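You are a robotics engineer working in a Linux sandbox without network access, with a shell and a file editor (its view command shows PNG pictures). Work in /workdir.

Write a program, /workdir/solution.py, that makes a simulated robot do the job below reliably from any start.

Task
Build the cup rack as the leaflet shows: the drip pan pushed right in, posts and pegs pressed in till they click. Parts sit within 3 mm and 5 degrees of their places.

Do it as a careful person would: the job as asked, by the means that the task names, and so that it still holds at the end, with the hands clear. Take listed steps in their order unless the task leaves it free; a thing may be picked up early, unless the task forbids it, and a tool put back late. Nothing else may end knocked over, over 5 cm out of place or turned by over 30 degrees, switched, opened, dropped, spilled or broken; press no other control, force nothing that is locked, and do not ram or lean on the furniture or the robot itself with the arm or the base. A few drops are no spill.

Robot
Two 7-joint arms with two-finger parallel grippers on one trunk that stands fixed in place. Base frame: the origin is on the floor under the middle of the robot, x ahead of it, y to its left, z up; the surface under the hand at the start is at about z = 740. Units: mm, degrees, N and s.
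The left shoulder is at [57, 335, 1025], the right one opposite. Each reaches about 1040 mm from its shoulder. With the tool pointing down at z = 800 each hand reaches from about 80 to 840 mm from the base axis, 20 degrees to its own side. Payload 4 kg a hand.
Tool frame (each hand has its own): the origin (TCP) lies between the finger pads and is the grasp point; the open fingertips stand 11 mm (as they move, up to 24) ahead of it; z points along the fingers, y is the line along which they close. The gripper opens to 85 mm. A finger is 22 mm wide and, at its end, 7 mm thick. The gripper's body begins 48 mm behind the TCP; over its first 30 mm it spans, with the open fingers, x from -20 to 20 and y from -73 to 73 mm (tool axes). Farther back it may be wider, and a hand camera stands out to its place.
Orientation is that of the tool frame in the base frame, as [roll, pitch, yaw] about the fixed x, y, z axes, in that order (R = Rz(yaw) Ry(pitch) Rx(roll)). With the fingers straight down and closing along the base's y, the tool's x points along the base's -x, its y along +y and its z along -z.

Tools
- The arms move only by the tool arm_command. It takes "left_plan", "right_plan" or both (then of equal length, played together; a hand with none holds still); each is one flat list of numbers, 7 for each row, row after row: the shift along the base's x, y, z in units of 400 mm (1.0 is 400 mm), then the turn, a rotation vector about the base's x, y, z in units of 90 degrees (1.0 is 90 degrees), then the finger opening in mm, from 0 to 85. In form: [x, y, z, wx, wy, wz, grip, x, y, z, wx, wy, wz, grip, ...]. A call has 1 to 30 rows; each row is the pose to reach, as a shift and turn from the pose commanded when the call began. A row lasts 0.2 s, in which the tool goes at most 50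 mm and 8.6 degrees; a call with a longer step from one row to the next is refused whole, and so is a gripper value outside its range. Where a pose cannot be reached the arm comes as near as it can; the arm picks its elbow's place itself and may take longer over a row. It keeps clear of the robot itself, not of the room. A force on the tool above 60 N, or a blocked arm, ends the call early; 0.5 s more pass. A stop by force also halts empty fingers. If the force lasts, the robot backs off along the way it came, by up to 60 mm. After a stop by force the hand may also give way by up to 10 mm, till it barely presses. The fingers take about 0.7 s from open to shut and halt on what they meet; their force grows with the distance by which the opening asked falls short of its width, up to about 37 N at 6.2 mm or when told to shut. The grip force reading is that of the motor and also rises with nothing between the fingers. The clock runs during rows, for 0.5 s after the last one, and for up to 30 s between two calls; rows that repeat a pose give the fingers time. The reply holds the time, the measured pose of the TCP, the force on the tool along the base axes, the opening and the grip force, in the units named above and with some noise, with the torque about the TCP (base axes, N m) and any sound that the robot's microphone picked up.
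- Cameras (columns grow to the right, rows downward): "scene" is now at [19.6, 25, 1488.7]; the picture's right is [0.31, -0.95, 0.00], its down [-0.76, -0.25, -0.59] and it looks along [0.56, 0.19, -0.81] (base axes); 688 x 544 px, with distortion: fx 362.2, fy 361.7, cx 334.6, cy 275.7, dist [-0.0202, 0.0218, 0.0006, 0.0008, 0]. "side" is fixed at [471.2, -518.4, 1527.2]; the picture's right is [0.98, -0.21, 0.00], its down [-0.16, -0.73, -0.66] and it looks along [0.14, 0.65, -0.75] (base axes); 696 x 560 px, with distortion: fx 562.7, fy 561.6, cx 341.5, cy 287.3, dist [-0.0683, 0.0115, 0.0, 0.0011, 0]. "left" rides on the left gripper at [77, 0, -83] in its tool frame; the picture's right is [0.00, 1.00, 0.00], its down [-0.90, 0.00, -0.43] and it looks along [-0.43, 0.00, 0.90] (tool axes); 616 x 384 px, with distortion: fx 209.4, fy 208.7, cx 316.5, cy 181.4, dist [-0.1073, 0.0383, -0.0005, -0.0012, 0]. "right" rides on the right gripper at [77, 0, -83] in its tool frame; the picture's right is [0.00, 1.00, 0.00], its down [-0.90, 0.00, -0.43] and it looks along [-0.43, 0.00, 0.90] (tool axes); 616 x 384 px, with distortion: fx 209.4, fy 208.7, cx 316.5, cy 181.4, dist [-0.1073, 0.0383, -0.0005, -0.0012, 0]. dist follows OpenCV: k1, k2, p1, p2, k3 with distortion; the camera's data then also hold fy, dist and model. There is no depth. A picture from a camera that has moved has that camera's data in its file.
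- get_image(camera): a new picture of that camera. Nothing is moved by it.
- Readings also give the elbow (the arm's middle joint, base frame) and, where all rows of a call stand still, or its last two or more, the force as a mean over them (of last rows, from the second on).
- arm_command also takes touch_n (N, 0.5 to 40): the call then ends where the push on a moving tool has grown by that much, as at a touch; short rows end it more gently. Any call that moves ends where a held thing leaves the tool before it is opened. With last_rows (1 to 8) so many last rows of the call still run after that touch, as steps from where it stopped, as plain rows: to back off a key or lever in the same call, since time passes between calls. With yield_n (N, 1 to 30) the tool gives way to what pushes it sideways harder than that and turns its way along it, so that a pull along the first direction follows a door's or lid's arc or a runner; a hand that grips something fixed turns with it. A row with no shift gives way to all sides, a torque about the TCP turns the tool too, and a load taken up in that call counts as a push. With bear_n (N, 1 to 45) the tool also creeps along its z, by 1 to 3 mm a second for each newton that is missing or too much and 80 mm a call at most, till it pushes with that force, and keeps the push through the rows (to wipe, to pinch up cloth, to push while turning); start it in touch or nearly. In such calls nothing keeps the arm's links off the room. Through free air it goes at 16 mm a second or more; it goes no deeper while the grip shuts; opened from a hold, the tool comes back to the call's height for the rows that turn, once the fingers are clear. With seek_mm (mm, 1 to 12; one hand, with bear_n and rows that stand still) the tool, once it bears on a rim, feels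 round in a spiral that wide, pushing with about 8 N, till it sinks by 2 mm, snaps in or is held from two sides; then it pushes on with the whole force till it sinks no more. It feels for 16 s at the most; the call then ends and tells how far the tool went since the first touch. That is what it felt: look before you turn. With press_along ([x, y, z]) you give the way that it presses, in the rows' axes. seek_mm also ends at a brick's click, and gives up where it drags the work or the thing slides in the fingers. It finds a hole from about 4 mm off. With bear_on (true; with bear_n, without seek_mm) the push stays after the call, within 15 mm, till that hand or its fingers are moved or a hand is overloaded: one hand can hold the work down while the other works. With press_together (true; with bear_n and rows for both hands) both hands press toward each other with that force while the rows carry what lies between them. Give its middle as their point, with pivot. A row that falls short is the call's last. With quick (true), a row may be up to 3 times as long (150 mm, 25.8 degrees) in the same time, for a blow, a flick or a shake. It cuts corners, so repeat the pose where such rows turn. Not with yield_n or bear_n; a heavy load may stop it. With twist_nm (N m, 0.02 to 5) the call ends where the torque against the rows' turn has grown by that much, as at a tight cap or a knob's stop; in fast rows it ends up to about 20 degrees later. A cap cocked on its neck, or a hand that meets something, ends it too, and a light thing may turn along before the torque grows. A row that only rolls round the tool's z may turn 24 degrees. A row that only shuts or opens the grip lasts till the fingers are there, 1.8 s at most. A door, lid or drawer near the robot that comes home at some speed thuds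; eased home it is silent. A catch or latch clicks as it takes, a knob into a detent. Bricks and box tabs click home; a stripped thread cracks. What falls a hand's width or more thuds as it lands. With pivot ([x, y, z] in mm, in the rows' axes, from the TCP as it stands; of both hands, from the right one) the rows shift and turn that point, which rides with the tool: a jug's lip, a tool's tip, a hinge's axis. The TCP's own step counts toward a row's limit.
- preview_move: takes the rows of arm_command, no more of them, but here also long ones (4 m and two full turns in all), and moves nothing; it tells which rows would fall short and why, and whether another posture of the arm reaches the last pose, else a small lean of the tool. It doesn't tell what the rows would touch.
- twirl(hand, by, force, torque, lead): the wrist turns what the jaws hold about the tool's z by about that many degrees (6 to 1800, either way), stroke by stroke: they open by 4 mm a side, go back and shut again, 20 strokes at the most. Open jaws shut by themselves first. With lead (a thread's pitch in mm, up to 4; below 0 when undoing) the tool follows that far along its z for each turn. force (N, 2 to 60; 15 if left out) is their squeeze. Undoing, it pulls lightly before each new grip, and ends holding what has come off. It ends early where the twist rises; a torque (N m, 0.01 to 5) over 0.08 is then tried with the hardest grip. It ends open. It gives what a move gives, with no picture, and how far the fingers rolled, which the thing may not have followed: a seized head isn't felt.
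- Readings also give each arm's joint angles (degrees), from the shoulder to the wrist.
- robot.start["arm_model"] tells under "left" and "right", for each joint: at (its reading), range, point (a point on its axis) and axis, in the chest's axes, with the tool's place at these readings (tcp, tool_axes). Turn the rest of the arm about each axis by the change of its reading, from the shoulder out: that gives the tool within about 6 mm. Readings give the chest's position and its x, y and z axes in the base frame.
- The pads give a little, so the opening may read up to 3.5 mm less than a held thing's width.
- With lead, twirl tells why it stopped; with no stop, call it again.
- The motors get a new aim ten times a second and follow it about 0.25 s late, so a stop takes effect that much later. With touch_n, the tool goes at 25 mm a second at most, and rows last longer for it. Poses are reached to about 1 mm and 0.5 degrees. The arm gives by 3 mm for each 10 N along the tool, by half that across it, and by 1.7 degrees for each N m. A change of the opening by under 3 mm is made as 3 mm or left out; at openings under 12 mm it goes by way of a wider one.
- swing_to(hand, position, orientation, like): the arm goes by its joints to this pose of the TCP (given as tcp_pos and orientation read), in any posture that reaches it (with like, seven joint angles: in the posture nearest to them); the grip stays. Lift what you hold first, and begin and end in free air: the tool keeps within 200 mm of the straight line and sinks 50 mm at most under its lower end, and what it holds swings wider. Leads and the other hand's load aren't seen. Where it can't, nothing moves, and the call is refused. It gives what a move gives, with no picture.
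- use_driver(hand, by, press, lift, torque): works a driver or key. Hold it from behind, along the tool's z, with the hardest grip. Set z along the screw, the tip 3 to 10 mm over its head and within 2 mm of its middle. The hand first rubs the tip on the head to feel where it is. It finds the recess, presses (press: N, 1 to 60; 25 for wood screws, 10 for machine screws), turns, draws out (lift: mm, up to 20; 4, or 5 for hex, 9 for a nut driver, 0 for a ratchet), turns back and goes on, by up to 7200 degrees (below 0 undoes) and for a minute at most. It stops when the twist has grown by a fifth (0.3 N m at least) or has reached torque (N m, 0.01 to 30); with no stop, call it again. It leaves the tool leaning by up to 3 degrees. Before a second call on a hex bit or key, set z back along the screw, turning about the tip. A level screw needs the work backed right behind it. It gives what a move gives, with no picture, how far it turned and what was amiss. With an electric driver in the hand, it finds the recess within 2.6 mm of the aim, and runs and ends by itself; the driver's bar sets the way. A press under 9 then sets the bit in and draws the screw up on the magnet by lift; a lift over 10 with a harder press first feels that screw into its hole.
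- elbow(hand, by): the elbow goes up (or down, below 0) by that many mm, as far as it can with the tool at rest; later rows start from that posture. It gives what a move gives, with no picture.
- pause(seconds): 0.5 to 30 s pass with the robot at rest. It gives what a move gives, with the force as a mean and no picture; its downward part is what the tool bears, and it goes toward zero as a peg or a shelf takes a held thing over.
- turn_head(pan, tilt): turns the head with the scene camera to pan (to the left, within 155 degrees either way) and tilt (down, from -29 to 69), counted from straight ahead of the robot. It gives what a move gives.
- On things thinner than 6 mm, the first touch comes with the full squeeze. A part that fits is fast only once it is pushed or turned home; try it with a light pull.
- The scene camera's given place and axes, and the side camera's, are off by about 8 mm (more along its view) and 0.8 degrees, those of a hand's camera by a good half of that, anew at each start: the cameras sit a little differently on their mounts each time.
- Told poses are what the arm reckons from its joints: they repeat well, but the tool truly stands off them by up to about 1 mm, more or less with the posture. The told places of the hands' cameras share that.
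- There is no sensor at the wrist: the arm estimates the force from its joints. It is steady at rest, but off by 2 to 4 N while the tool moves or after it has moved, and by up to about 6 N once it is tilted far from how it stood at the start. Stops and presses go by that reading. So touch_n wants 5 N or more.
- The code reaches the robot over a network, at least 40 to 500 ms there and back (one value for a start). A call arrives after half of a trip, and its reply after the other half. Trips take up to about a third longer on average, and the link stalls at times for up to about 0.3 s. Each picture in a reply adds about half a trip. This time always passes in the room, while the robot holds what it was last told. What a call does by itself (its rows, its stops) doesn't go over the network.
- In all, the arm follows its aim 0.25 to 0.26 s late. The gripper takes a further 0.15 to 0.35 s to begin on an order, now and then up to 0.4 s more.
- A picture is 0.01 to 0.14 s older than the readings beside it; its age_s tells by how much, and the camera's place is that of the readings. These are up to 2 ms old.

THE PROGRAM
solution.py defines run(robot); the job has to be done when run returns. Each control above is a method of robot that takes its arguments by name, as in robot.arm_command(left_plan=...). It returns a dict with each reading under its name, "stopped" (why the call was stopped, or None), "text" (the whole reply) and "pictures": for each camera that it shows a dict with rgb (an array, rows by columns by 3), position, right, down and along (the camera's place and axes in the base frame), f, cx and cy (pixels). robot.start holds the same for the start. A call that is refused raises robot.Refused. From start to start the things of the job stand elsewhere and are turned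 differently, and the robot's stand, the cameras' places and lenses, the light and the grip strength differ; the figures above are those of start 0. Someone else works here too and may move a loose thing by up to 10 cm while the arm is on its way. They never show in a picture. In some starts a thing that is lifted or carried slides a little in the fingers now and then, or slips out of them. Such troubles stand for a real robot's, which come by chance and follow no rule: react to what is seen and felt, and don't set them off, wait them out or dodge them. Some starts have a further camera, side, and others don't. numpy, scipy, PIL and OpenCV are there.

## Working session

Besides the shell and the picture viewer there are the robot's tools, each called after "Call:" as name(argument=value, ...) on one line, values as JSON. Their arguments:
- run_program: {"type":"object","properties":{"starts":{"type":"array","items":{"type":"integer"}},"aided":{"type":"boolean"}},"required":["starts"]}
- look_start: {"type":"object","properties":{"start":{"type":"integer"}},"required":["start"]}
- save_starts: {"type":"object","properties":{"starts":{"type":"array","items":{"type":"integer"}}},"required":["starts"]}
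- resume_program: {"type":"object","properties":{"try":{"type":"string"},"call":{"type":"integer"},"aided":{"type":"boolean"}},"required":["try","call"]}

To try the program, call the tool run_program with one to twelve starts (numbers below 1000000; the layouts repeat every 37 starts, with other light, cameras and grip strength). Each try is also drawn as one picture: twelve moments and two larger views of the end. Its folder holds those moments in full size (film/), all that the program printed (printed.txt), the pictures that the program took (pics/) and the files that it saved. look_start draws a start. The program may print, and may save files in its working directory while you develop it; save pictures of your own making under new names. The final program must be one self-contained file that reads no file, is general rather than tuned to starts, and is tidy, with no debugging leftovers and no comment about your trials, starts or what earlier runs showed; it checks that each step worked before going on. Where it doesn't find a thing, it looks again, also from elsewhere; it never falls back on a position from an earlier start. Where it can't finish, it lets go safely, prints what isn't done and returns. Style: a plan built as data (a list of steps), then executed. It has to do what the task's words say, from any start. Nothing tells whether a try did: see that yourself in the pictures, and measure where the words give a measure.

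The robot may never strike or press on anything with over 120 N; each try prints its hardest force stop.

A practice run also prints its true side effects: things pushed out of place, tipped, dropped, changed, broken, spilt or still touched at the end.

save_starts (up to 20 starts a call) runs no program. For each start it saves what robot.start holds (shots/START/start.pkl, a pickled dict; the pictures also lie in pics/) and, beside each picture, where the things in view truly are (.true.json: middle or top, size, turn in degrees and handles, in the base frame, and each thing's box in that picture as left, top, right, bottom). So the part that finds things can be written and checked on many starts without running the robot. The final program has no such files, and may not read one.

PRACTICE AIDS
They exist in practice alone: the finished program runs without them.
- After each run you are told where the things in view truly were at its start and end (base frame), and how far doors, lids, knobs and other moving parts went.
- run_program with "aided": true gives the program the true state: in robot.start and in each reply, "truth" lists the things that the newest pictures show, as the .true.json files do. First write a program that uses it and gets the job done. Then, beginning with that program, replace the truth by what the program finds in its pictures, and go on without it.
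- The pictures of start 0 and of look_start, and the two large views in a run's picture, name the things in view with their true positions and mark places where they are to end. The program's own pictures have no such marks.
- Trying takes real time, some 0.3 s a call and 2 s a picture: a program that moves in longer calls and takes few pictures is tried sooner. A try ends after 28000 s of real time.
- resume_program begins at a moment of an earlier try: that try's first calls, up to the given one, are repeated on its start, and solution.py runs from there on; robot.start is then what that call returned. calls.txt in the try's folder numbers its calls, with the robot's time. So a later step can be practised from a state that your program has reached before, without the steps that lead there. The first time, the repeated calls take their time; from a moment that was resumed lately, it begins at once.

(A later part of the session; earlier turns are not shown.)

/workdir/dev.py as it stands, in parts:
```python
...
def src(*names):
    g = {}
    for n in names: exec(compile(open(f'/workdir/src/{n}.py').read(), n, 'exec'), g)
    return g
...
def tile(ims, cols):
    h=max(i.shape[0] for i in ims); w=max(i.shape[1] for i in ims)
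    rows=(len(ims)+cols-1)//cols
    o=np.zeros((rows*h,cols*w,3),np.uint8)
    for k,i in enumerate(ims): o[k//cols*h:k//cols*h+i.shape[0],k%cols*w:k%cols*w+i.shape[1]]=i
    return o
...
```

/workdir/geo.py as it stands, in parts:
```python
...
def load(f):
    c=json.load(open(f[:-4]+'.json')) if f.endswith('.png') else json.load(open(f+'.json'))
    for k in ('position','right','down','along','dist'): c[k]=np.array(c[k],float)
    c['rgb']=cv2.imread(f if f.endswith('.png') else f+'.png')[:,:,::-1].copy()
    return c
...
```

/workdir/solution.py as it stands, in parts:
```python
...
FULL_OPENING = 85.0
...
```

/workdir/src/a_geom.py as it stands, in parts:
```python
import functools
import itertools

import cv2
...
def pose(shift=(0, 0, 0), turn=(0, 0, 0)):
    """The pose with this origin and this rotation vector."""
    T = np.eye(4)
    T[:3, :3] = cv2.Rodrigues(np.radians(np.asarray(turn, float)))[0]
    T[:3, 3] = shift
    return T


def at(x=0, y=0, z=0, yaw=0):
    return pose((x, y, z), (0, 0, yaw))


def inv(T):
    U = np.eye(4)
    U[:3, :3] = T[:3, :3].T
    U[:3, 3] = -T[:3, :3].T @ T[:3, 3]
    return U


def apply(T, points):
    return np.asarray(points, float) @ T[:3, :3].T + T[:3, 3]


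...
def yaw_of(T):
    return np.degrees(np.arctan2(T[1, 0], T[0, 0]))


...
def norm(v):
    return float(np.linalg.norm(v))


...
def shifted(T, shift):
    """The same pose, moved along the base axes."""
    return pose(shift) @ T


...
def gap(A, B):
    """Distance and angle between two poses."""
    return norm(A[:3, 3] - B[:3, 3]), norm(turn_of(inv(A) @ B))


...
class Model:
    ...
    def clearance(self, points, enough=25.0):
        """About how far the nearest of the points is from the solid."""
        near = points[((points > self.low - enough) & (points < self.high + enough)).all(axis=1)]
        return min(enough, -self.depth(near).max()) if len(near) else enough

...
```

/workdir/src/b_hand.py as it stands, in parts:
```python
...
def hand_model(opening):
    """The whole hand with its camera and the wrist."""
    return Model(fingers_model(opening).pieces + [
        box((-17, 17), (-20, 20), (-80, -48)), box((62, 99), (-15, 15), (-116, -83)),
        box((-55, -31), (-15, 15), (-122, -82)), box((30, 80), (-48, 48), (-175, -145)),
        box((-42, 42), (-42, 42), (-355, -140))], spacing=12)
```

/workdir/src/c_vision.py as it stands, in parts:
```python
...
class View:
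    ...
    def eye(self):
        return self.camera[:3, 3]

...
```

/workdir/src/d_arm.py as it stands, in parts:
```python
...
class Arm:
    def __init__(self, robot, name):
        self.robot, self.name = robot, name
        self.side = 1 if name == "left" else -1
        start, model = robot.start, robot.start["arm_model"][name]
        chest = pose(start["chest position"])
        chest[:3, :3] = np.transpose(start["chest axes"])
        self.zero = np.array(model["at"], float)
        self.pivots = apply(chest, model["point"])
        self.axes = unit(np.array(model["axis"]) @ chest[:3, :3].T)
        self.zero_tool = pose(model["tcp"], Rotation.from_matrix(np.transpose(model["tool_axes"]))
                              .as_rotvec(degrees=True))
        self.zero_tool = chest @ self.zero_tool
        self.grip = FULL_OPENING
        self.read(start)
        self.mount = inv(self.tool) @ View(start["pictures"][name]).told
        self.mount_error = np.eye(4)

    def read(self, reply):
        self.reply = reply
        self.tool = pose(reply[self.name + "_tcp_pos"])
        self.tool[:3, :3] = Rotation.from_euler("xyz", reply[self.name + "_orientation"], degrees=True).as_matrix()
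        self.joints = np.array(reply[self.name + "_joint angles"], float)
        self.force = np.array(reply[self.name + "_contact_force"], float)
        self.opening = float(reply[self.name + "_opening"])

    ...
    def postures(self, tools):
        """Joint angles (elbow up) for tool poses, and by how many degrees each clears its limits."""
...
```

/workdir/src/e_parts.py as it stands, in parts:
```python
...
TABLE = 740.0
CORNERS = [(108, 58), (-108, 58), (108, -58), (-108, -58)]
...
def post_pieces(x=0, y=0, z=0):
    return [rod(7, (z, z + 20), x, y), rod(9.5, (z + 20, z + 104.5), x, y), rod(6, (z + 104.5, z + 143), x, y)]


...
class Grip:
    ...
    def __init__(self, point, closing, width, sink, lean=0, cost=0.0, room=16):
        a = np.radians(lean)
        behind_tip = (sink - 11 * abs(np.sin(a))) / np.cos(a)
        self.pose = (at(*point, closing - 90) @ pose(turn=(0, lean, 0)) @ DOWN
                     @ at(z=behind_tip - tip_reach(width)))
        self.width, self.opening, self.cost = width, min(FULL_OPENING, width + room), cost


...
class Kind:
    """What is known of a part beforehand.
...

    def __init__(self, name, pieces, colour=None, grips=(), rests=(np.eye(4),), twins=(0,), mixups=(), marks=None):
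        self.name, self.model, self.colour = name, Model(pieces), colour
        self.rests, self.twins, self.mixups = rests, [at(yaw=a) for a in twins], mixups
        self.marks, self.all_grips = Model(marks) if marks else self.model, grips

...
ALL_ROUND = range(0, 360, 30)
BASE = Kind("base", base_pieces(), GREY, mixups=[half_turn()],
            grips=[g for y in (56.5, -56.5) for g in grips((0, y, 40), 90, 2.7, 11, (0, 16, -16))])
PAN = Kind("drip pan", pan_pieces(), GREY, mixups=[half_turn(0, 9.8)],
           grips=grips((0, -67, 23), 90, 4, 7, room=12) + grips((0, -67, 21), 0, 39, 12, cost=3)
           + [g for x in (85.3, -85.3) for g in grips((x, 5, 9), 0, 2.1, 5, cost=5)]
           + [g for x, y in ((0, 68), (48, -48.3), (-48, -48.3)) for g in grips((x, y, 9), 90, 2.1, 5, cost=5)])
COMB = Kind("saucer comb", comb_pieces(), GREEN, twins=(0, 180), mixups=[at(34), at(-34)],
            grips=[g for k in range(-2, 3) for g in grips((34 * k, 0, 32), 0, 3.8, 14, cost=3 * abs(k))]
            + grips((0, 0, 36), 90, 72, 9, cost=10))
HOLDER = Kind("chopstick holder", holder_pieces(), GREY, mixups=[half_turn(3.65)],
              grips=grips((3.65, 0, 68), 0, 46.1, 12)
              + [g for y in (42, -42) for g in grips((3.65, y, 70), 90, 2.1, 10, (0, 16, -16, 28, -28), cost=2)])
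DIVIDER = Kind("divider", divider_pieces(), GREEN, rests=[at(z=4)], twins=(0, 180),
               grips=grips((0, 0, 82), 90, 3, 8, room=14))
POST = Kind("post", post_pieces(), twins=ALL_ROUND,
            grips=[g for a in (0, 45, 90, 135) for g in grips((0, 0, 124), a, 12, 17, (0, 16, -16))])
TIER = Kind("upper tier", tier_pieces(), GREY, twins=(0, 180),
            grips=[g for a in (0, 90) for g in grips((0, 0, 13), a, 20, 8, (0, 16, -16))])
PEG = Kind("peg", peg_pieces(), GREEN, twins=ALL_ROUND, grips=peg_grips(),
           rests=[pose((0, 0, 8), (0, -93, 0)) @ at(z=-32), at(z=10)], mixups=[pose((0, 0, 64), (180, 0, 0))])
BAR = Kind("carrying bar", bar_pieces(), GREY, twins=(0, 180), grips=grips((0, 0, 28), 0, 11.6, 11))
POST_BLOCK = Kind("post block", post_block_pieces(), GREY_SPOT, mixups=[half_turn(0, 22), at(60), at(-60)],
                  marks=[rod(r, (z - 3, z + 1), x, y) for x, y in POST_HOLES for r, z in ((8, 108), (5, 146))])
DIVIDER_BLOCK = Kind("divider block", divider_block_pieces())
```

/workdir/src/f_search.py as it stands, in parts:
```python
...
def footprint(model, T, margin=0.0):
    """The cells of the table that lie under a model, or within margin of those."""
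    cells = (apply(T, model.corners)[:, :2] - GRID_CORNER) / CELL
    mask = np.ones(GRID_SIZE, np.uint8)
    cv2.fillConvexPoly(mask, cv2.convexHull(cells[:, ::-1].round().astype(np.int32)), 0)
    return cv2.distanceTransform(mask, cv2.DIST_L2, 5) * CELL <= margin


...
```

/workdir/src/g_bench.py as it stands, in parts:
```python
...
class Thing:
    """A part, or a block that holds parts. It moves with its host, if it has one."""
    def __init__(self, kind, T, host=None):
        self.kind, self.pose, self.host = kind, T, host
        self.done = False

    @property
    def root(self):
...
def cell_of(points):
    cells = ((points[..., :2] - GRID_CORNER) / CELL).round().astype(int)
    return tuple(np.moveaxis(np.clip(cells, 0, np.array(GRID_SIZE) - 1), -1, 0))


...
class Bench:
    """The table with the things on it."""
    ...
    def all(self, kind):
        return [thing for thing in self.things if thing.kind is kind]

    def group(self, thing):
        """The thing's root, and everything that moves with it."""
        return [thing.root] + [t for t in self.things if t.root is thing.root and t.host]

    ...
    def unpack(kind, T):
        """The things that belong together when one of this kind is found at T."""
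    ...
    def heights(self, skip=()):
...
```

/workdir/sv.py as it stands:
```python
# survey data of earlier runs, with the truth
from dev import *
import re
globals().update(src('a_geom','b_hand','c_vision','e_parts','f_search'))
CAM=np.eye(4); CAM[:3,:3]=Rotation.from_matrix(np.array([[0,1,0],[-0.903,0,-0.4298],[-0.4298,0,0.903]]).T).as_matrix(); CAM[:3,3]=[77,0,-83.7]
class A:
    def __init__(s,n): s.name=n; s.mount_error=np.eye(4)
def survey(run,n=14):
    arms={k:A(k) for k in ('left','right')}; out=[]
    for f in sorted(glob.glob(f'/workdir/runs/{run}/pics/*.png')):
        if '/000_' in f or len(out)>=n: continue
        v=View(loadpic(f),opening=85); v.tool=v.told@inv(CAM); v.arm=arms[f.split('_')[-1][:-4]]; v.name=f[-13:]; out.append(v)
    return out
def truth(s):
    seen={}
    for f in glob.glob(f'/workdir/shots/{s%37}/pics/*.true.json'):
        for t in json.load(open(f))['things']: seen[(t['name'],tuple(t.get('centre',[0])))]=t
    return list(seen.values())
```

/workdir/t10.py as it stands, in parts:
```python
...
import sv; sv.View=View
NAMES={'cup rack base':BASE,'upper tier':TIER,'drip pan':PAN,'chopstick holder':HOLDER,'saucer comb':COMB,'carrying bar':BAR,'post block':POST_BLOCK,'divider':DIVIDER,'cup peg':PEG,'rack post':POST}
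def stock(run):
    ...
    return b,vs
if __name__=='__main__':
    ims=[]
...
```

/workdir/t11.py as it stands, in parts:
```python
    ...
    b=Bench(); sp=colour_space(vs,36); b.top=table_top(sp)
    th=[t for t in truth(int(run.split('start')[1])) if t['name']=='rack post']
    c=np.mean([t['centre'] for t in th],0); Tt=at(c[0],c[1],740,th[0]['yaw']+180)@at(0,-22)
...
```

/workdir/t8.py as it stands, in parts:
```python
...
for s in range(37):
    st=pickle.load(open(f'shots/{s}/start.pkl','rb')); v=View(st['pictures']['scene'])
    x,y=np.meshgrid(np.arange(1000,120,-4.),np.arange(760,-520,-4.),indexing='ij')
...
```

```bash
cd /workdir && cat > src/h_routes.py <<'E'

# ----------------------------------------------------------------------------
# Choosing a hand, a grip and a way for each part, and a site for the rack
# ----------------------------------------------------------------------------

HOVER = 60.0            # how far above a grip the hand stops to look
NO_WAY = 1000.0         # the cost of what cannot be done
RELAY = 30.0            # the cost of setting a part down to take it anew


def lean_of(tool):
    return np.degrees(np.arccos(np.clip(-tool[..., 2, 2], -1, 1)))


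def reach_costs(arm, tools):
    """How awkward it is for the arm to stand at each of the tool poses, and above it."""
    costs = np.full(len(tools), NO_WAY)
    wrists = tools[:, :3, 3] - arm.hand_length * tools[:, :3, 2]
    maybe = np.linalg.norm(wrists - arm.pivots[1], axis=1) < arm.length
    if maybe.any():
        ease = arm.postures(np.vstack([tools[maybe], shifted(tools[maybe], (0, 0, HOVER))]))[1]
        ease, lean = ease.reshape(2, -1).min(axis=0), lean_of(tools[maybe])
        costs[maybe] = np.where(ease < 0, NO_WAY, np.maximum(0, 22 - ease) ** 2 / 25 + (lean / 22) ** 2.7)
    return costs


def room_cost(tool, opening, cloud):
    """How tight it is for the hand at this pose."""
    hand = hand_model(opening)
    if apply(tool, hand.corners)[:, 2].min() < TABLE + 0.5:
        return NO_WAY
    room = hand.clearance(apply(inv(tool), cloud))
    return NO_WAY if room < 2.5 else max(0, 14 - room) ** 2 / 5


def hold_costs(arms, grips, poses, cloud):
    """The cost of holding a part at each pose: rows by pose, columns by arm and grip."""
    tools = np.array([T @ grip.pose for T in poses for grip in grips])
    costs = np.array([reach_costs(arm, tools) for arm in arms]).reshape(len(arms), len(poses), len(grips))
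    for i, T in enumerate(poses):
        near = cloud[np.linalg.norm(cloud[:, :2] - T[:2, 3], axis=1) < 380]
        for k in np.flatnonzero(costs[:, i].min(axis=0) < NO_WAY):
            costs[:, i, k] += grips[k].cost + room_cost(T @ grips[k].pose, grips[k].opening, near)
    return np.hstack(costs)


def room_map(bench, skip):
    """For each cell, how far it is from any thing, and how far from the table's edges."""
    return [cv2.distanceTransform(np.pad(free, 1).astype(np.uint8), cv2.DIST_L2, 5)[1:-1, 1:-1] * CELL
            for free in (bench.heights(skip) == 0, bench.top)]


def plan_points(model, T=np.eye(4)):
    """Points all over the ground plan of a model."""
    points = apply(T, model.skin) * [1, 1, 0]
    return points[np.unique((points / 10).round(), axis=0, return_index=True)[1]]


def least(field, points, places):
    """The lowest value of a map under a set of points, for each of many poses of the set."""
    return field[cell_of(points @ places[:, :3, :3].transpose(0, 2, 1) + places[:, None, :3, 3])].min(axis=1)


def places_on_table(step, yaw_step):
    return np.array([at(x, y, TABLE, yaw) for yaw in range(0, 360, yaw_step)
                     for x in range(260, 720, step) for y in range(-260, 560, step)])


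def rest_places(bench, thing):
    """Free places within reach of both hands where a part can be set down, turned every way."""
    free, inside = room_map(bench, [thing])
    places, chosen = places_on_table(30, 30), []
    for rest in thing.kind.relay_rests:
        points = plan_points(thing.kind.model, rest)
        room = np.minimum(least(free, points, places), least(inside, points, places) - 15)
        worth = np.minimum(room, 70) - np.linalg.norm(places[:, :2, 3] - [430, 0], axis=1) / 8
        for same_yaw in np.split(np.arange(len(places)), 12):
            picked = []
            for k in same_yaw[np.argsort(-worth[same_yaw])]:
                if room[k] > 14 and len(picked) < 3 and all(gap(places[k], P)[0] > 110 for P in picked):
                    picked.append(places[k])
            chosen += [P @ rest for P in picked]
    return chosen


Leg = collections.namedtuple("Leg", "cost thing arm grip goal place")


def plan_leg(bench, arms, thing, goals, relay=True):
    """The first leg of the easiest way to bring a part to one of the goals.

    A goal is a list of poses that the part passes through. The leg ends at a goal (its number),
    or at a place where the part is set down to be taken by another grip or hand.
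    """
    grips, cloud = thing.kind.grips, bench.cloud([thing])
    take = hold_costs(arms, grips, [thing.pose], cloud)[0] + [thing.failures[arm, g] for arm in arms for g in grips]
    finish = hold_costs(arms, grips, [T for goal in goals for T in goal], cloud)
    finish = finish.reshape(len(goals), -1, len(take)).max(axis=1)
    onward, places = finish, []
    if relay and (take + finish).min() > RELAY:
        places = rest_places(bench, thing)
    if places:
        rest = hold_costs(arms, grips, places, cloud)
        for _ in range(2):
            onward = np.vstack([finish, rest + RELAY + (rest + onward.min(axis=0)).min(axis=1, keepdims=True)])
    end, hold = np.unravel_index((take + onward).argmin(), onward.shape)
    arm, grip = arms[hold // len(grips)], grips[hold % len(grips)]
    if end < len(goals):
        return Leg((take + onward).min(), thing, arm, grip, end, None)
    return Leg((take + onward).min(), thing, arm, grip, None, places[end - len(goals)])


def rack_sites(bench, arms, count=6):
    """The best places for the base as (cost, pose): free, with room for the pan, and within reach."""
    base = bench.all(BASE)[0]
    places = np.vstack([places_on_table(20, 10), base.pose[None]])
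    free, inside = room_map(bench, bench.group(base))
    body = np.vstack([plan_points(BASE.model), plan_points(HOLDER.model, HOLDER_SEAT)])
    lane = plan_points(PAN.model, pose(PAN_WAY) @ PAN_SEAT)
    tab = (pose(PAN_WAY) @ PAN_SEAT @ at(y=-67))[None, :3, 3]

    def reach(arm, points):
        distance = np.linalg.norm(points @ places[:, :2, :3].transpose(0, 2, 1) + places[:, None, :2, 3]
                                  - arm.pivots[1, :2], axis=2)
        return (np.maximum(0, np.maximum(distance - 640, 300 - distance)).max(axis=1) / 20) ** 2

    cost = np.where(least(inside, body[::3], places) < 25, NO_WAY, 0)
    for points, wanted in ((body, 30), (lane, 24)):
        room = least(free, points, places)
        cost += np.where(room < 10, NO_WAY, np.maximum(0, wanted - room) ** 2 / 20)
    cost += np.maximum(0, 260 - (places @ np.r_[tab[0], 1])[:, 0]) ** 2 / 200
    corners = np.c_[CORNERS, [0] * 4]
    for kind, points in ((PAN, tab), (HOLDER, HOLDER_SEAT[None, :3, 3]), (POST, corners), (TIER, np.zeros((1, 3)))):
        for thing in bench.all(kind)[:1]:
            nearest = min(arms, key=lambda arm: norm(thing.pose[:2, 3] - arm.pivots[1, :2]))
            cost += reach(nearest, points)
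    cost[:-1] += 6
    best = []
    for k in np.argsort(cost)[:400]:
        if cost[k] < NO_WAY and len(best) < count and all(np.dot(gap(places[k], P), (1, 2)) > 50 for _, P in best):
            best.append((cost[k], places[k]))
    return best
E
python3 - <<'E'
s=open('src/a_geom.py').read()
s=s.replace("import functools\nimport itertools\n","import collections\nimport functools\n")
open('src/a_geom.py','w').write(s)
s=open('src/d_arm.py').read()
s=s.replace("""        self.grip = FULL_OPENING
        self.read(start)
""","""        self.hand_length = norm(self.zero_tool[:3, 3] - self.pivots[5])
        self.length = norm(self.pivots[3] - self.pivots[1]) + norm(self.pivots[5] - self.pivots[3])
        self.grip = FULL_OPENING
        self.load, self.hold = None, None       # the thing in the fingers, and its pose in the tool frame
        self.read(start)
""")
open('src/d_arm.py','w').write(s)
s=open('src/g_bench.py').read()
s=s.replace("""        self.done = False
""","""        self.done = False
        self.failures = collections.Counter()       # added costs of the holds that have failed on it
""")
open('src/g_bench.py','w').write(s)
s=open('src/e_parts.py').read()
s=s.replace("""    def __init__(self, name, pieces, colour=None, grips=(), rests=(np.eye(4),), twins=(0,), mixups=(), marks=None):
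        self.name, self.model, self.colour = name, Model(pieces), colour
""","""    def __init__(self, name, pieces, colour=None, grips=(), rests=(np.eye(4),), twins=(0,), mixups=(), marks=None,
                 relay_rests=None):
        self.name, self.model, self.colour = name, Model(pieces), colour
        self.relay_rests = rests[:1] if relay_rests is None else relay_rests
""")
s=s.replace("""rests=[at(z=4)], twins=(0, 180),""","""rests=[at(z=4)], relay_rests=[], twins=(0, 180),""")
s=s.replace("""POST = Kind("post", post_pieces(), twins=ALL_ROUND,""","""POST = Kind("post", post_pieces(), twins=ALL_ROUND, relay_rests=[],""")
s+="""
HOLDER_SEAT = at(119.5, 0, 3)
PAN_SEAT, PAN_WAY = at(0, -13.9, 2), (0, -130, 0)
"""
open('src/e_parts.py','w').write(s)
E
cat > off.py <<'E'
"""offline planning on benches made from the truth"""
from sv import *
import time
G=src('a_geom','b_hand','c_vision','d_arm','e_parts','f_search','g_bench','h_routes'); globals().update(G)
NAMES={'cup rack base':BASE,'upper tier':TIER,'drip pan':PAN,'chopstick holder':HOLDER,'saucer comb':COMB,'carrying bar':BAR}
KINDS={k.name:k for k in (BASE,PAN,COMB,HOLDER,DIVIDER,POST,TIER,PEG,BAR,POST_BLOCK,DIVIDER_BLOCK)}
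class R: pass
def arms_of(s):
    r=R(); r.start=pickle.load(open(f'shots/{s}/start.pkl','rb')); return [Arm(r,n) for n in ('left','right')]
def bench_of(s):
    b=Bench()
    if os.path.exists(f'benches/{s}.pkl'):
        ths,b.top,b.clutter=pickle.load(open(f'benches/{s}.pkl','rb'))
        b.things=[Thing(KINDS[n],T) for n,T,h in ths]
        for t,(n,T,h) in zip(b.things,ths): t.host=b.things[h] if h is not None else None
        return b
    b.top[:30]=False; b.top[:,-12:]=False
    tr=truth(s); posts=[t for t in tr if t['name']=='rack post']
    for t in tr:
        c=t.get('centre'); 
        if t['name'] in NAMES:
            k=NAMES[t['name']]; b.things.append(Thing(k,at(c[0],c[1],740,t['yaw'])))
        if t['name']=='divider': b.things+=b.unpack(DIVIDER,at(c[0],c[1],744,t['yaw']))
        if t['name']=='cup peg': b.things.append(Thing(PEG,at(c[0],c[1],740,t['yaw']+90)@PEG.rests[0 if t['tilt'] else 1]))
    c=np.mean([t['centre'] for t in posts],0); b.things+=b.unpack(POST_BLOCK,at(c[0],c[1],740,posts[0]['yaw']+180)@at(0,-22))
    b.clutter[215:]=280
    return b
if __name__=='__main__':
    ims=[]
    for s in range(37):
        b=bench_of(s); arms=arms_of(s); t=time.time(); sites=rack_sites(b,arms); 
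        print(s,round(time.time()-t,1),[(round(c),*P[:2,3].round().astype(int).tolist(),round(yaw_of(P))) for c,P in sites[:3]])
        im=np.zeros((*GRID_SIZE,3),np.uint8); im[b.top]=60; im[b.heights()>0]=200
        if sites:
            P=sites[0][1]
            for m,T,c in ((BASE.model,P,(255,0,0)),(HOLDER.model,P@HOLDER_SEAT,(255,0,255)),(PAN.model,P@pose(PAN_WAY)@PAN_SEAT,(0,200,255))):
                f=footprint(m,T); im[f]=im[f]//2+np.array(c)//2
        im=im[::-1,::-1][10:,:320].copy(); cv2.putText(im,str(s),(3,14),0,.5,(0,255,255),2); ims.append(im)
    cv2.imwrite('v/a.png',tile(ims,6))
E
python3 off.py
```

```text
0 1.8 [(7, 360, 100, -150), (9, 340, 160, 0), (11, 360, 200, -30)]
1 1.4 [(24, 360, -100, -150), (43, 360, -140, -130), (50, 380, -60, -90)]
2 1.2 [(22, 340, 20, 0), (29, 360, -40, -140), (38, 380, -60, -120)]
3 1.6 [(20, 360, -120, -150), (20, 400, -180, -120), (27, 380, -160, -140)]
4 1.5 [(6, 440, -60, -140), (6, 420, 20, -50), (6, 420, -100, -130)]
5 1.2 [(6, 340, 100, 0), (6, 360, 60, -20), (6, 360, 80, 30)]
6 1.6 [(6, 400, 60, -140), (9, 420, 100, -130), (12, 380, 140, 0)]
7 1.4 [(61, 400, 200, -140), (68, 400, 260, -50), (70, 380, 220, -120)]
8 1.3 [(8, 400, 100, -140), (11, 420, -180, -130), (11, 420, -140, -150)]
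9 1.6 [(18, 400, -40, -120), (21, 420, 340, -70), (27, 420, 320, -50)]
10 1.6 [(17, 400, 120, -130), (28, 400, 160, -140), (33, 400, 240, -30)]
11 1.3 [(12, 400, 120, -140), (17, 400, 200, -30), (18, 320, 160, 90)]
12 1.3 [(8, 400, 100, -140), (13, 320, 140, 90), (13, 400, 180, -30)]
13 1.7 [(6, 320, 60, 90), (6, 400, -20, -140), (6, 420, 20, -160)]
14 1.4 [(6, 400, 60, -140), (8, 380, 120, 0), (9, 420, 60, -120)]
15 1.2 [(7, 420, 60, -130), (10, 380, 120, 0), (11, 440, 60, -110)]
16 1.6 [(66, 360, -120, -110), (87, 520, 40, 100), (88, 380, -180, -60)]
17 1.6 [(6, 320, 100, 90), (7, 400, 80, -140), (10, 400, 160, -40)]
18 1.4 [(7, 400, 80, -140), (10, 400, 160, -30), (10, 320, 140, 90)]
19 1.3 [(6, 400, 40, -140), (6, 320, 100, 90), (6, 400, 120, -30)]
20 1.6 [(6, 420, 40, -140), (6, 340, 100, 80), (6, 400, 120, -40)]
21 1.4 [(69, 360, -20, -100), (102, 340, -60, -90), (138, 360, 280, -110)]
22 1.3 [(6, 320, 60, 90), (6, 400, 100, -40), (6, 400, 40, -140)]
23 1.5 [(28, 420, -260, -40), (36, 400, 220, -50), (40, 460, -260, -50)]
24 1.6 [(6, 380, 60, 80), (6, 420, 80, -30), (6, 340, 20, 100)]
25 1.3 [(8, 400, 100, -140), (14, 420, 100, -120), (17, 400, 140, -130)]
26 1.3 [(6, 400, 40, -140), (6, 320, 100, 90), (6, 400, 120, -30)]
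27 1.6 [(35, 380, -20, -120), (59, 400, -260, -50), (60, 360, -60, -110)]
28 1.5 [(7, 400, 80, -140), (9, 400, 40, -130), (11, 420, 80, -120)]
29 1.3 [(10, 400, 100, -130), (13, 320, 140, 90), (14, 420, -220, -20)]
30 1.6 [(6, 400, 40, -140), (6, 320, 100, 90), (7, 400, 140, -40)]
31 1.5 [(9, 400, 100, -140), (17, 400, 140, -130), (18, 400, 80, -120)]
32 1.3 [(8, 400, 100, -140), (17, 400, 200, -30), (17, 400, 140, -130)]
33 1.6 [(6, 400, 80, -140), (9, 400, 40, -130), (10, 420, 80, -120)]
34 1.6 [(6, 320, 80, 90), (6, 420, 40, -160), (6, 400, 120, -40)]
35 1.3 [(6, 400, 60, -20), (6, 400, 0, -20), (6, 440, 0, -30)]
36 1.3 [(27, 400, 40, -120), (28, 400, -200, -140), (29, 380, -200, 60)]
```

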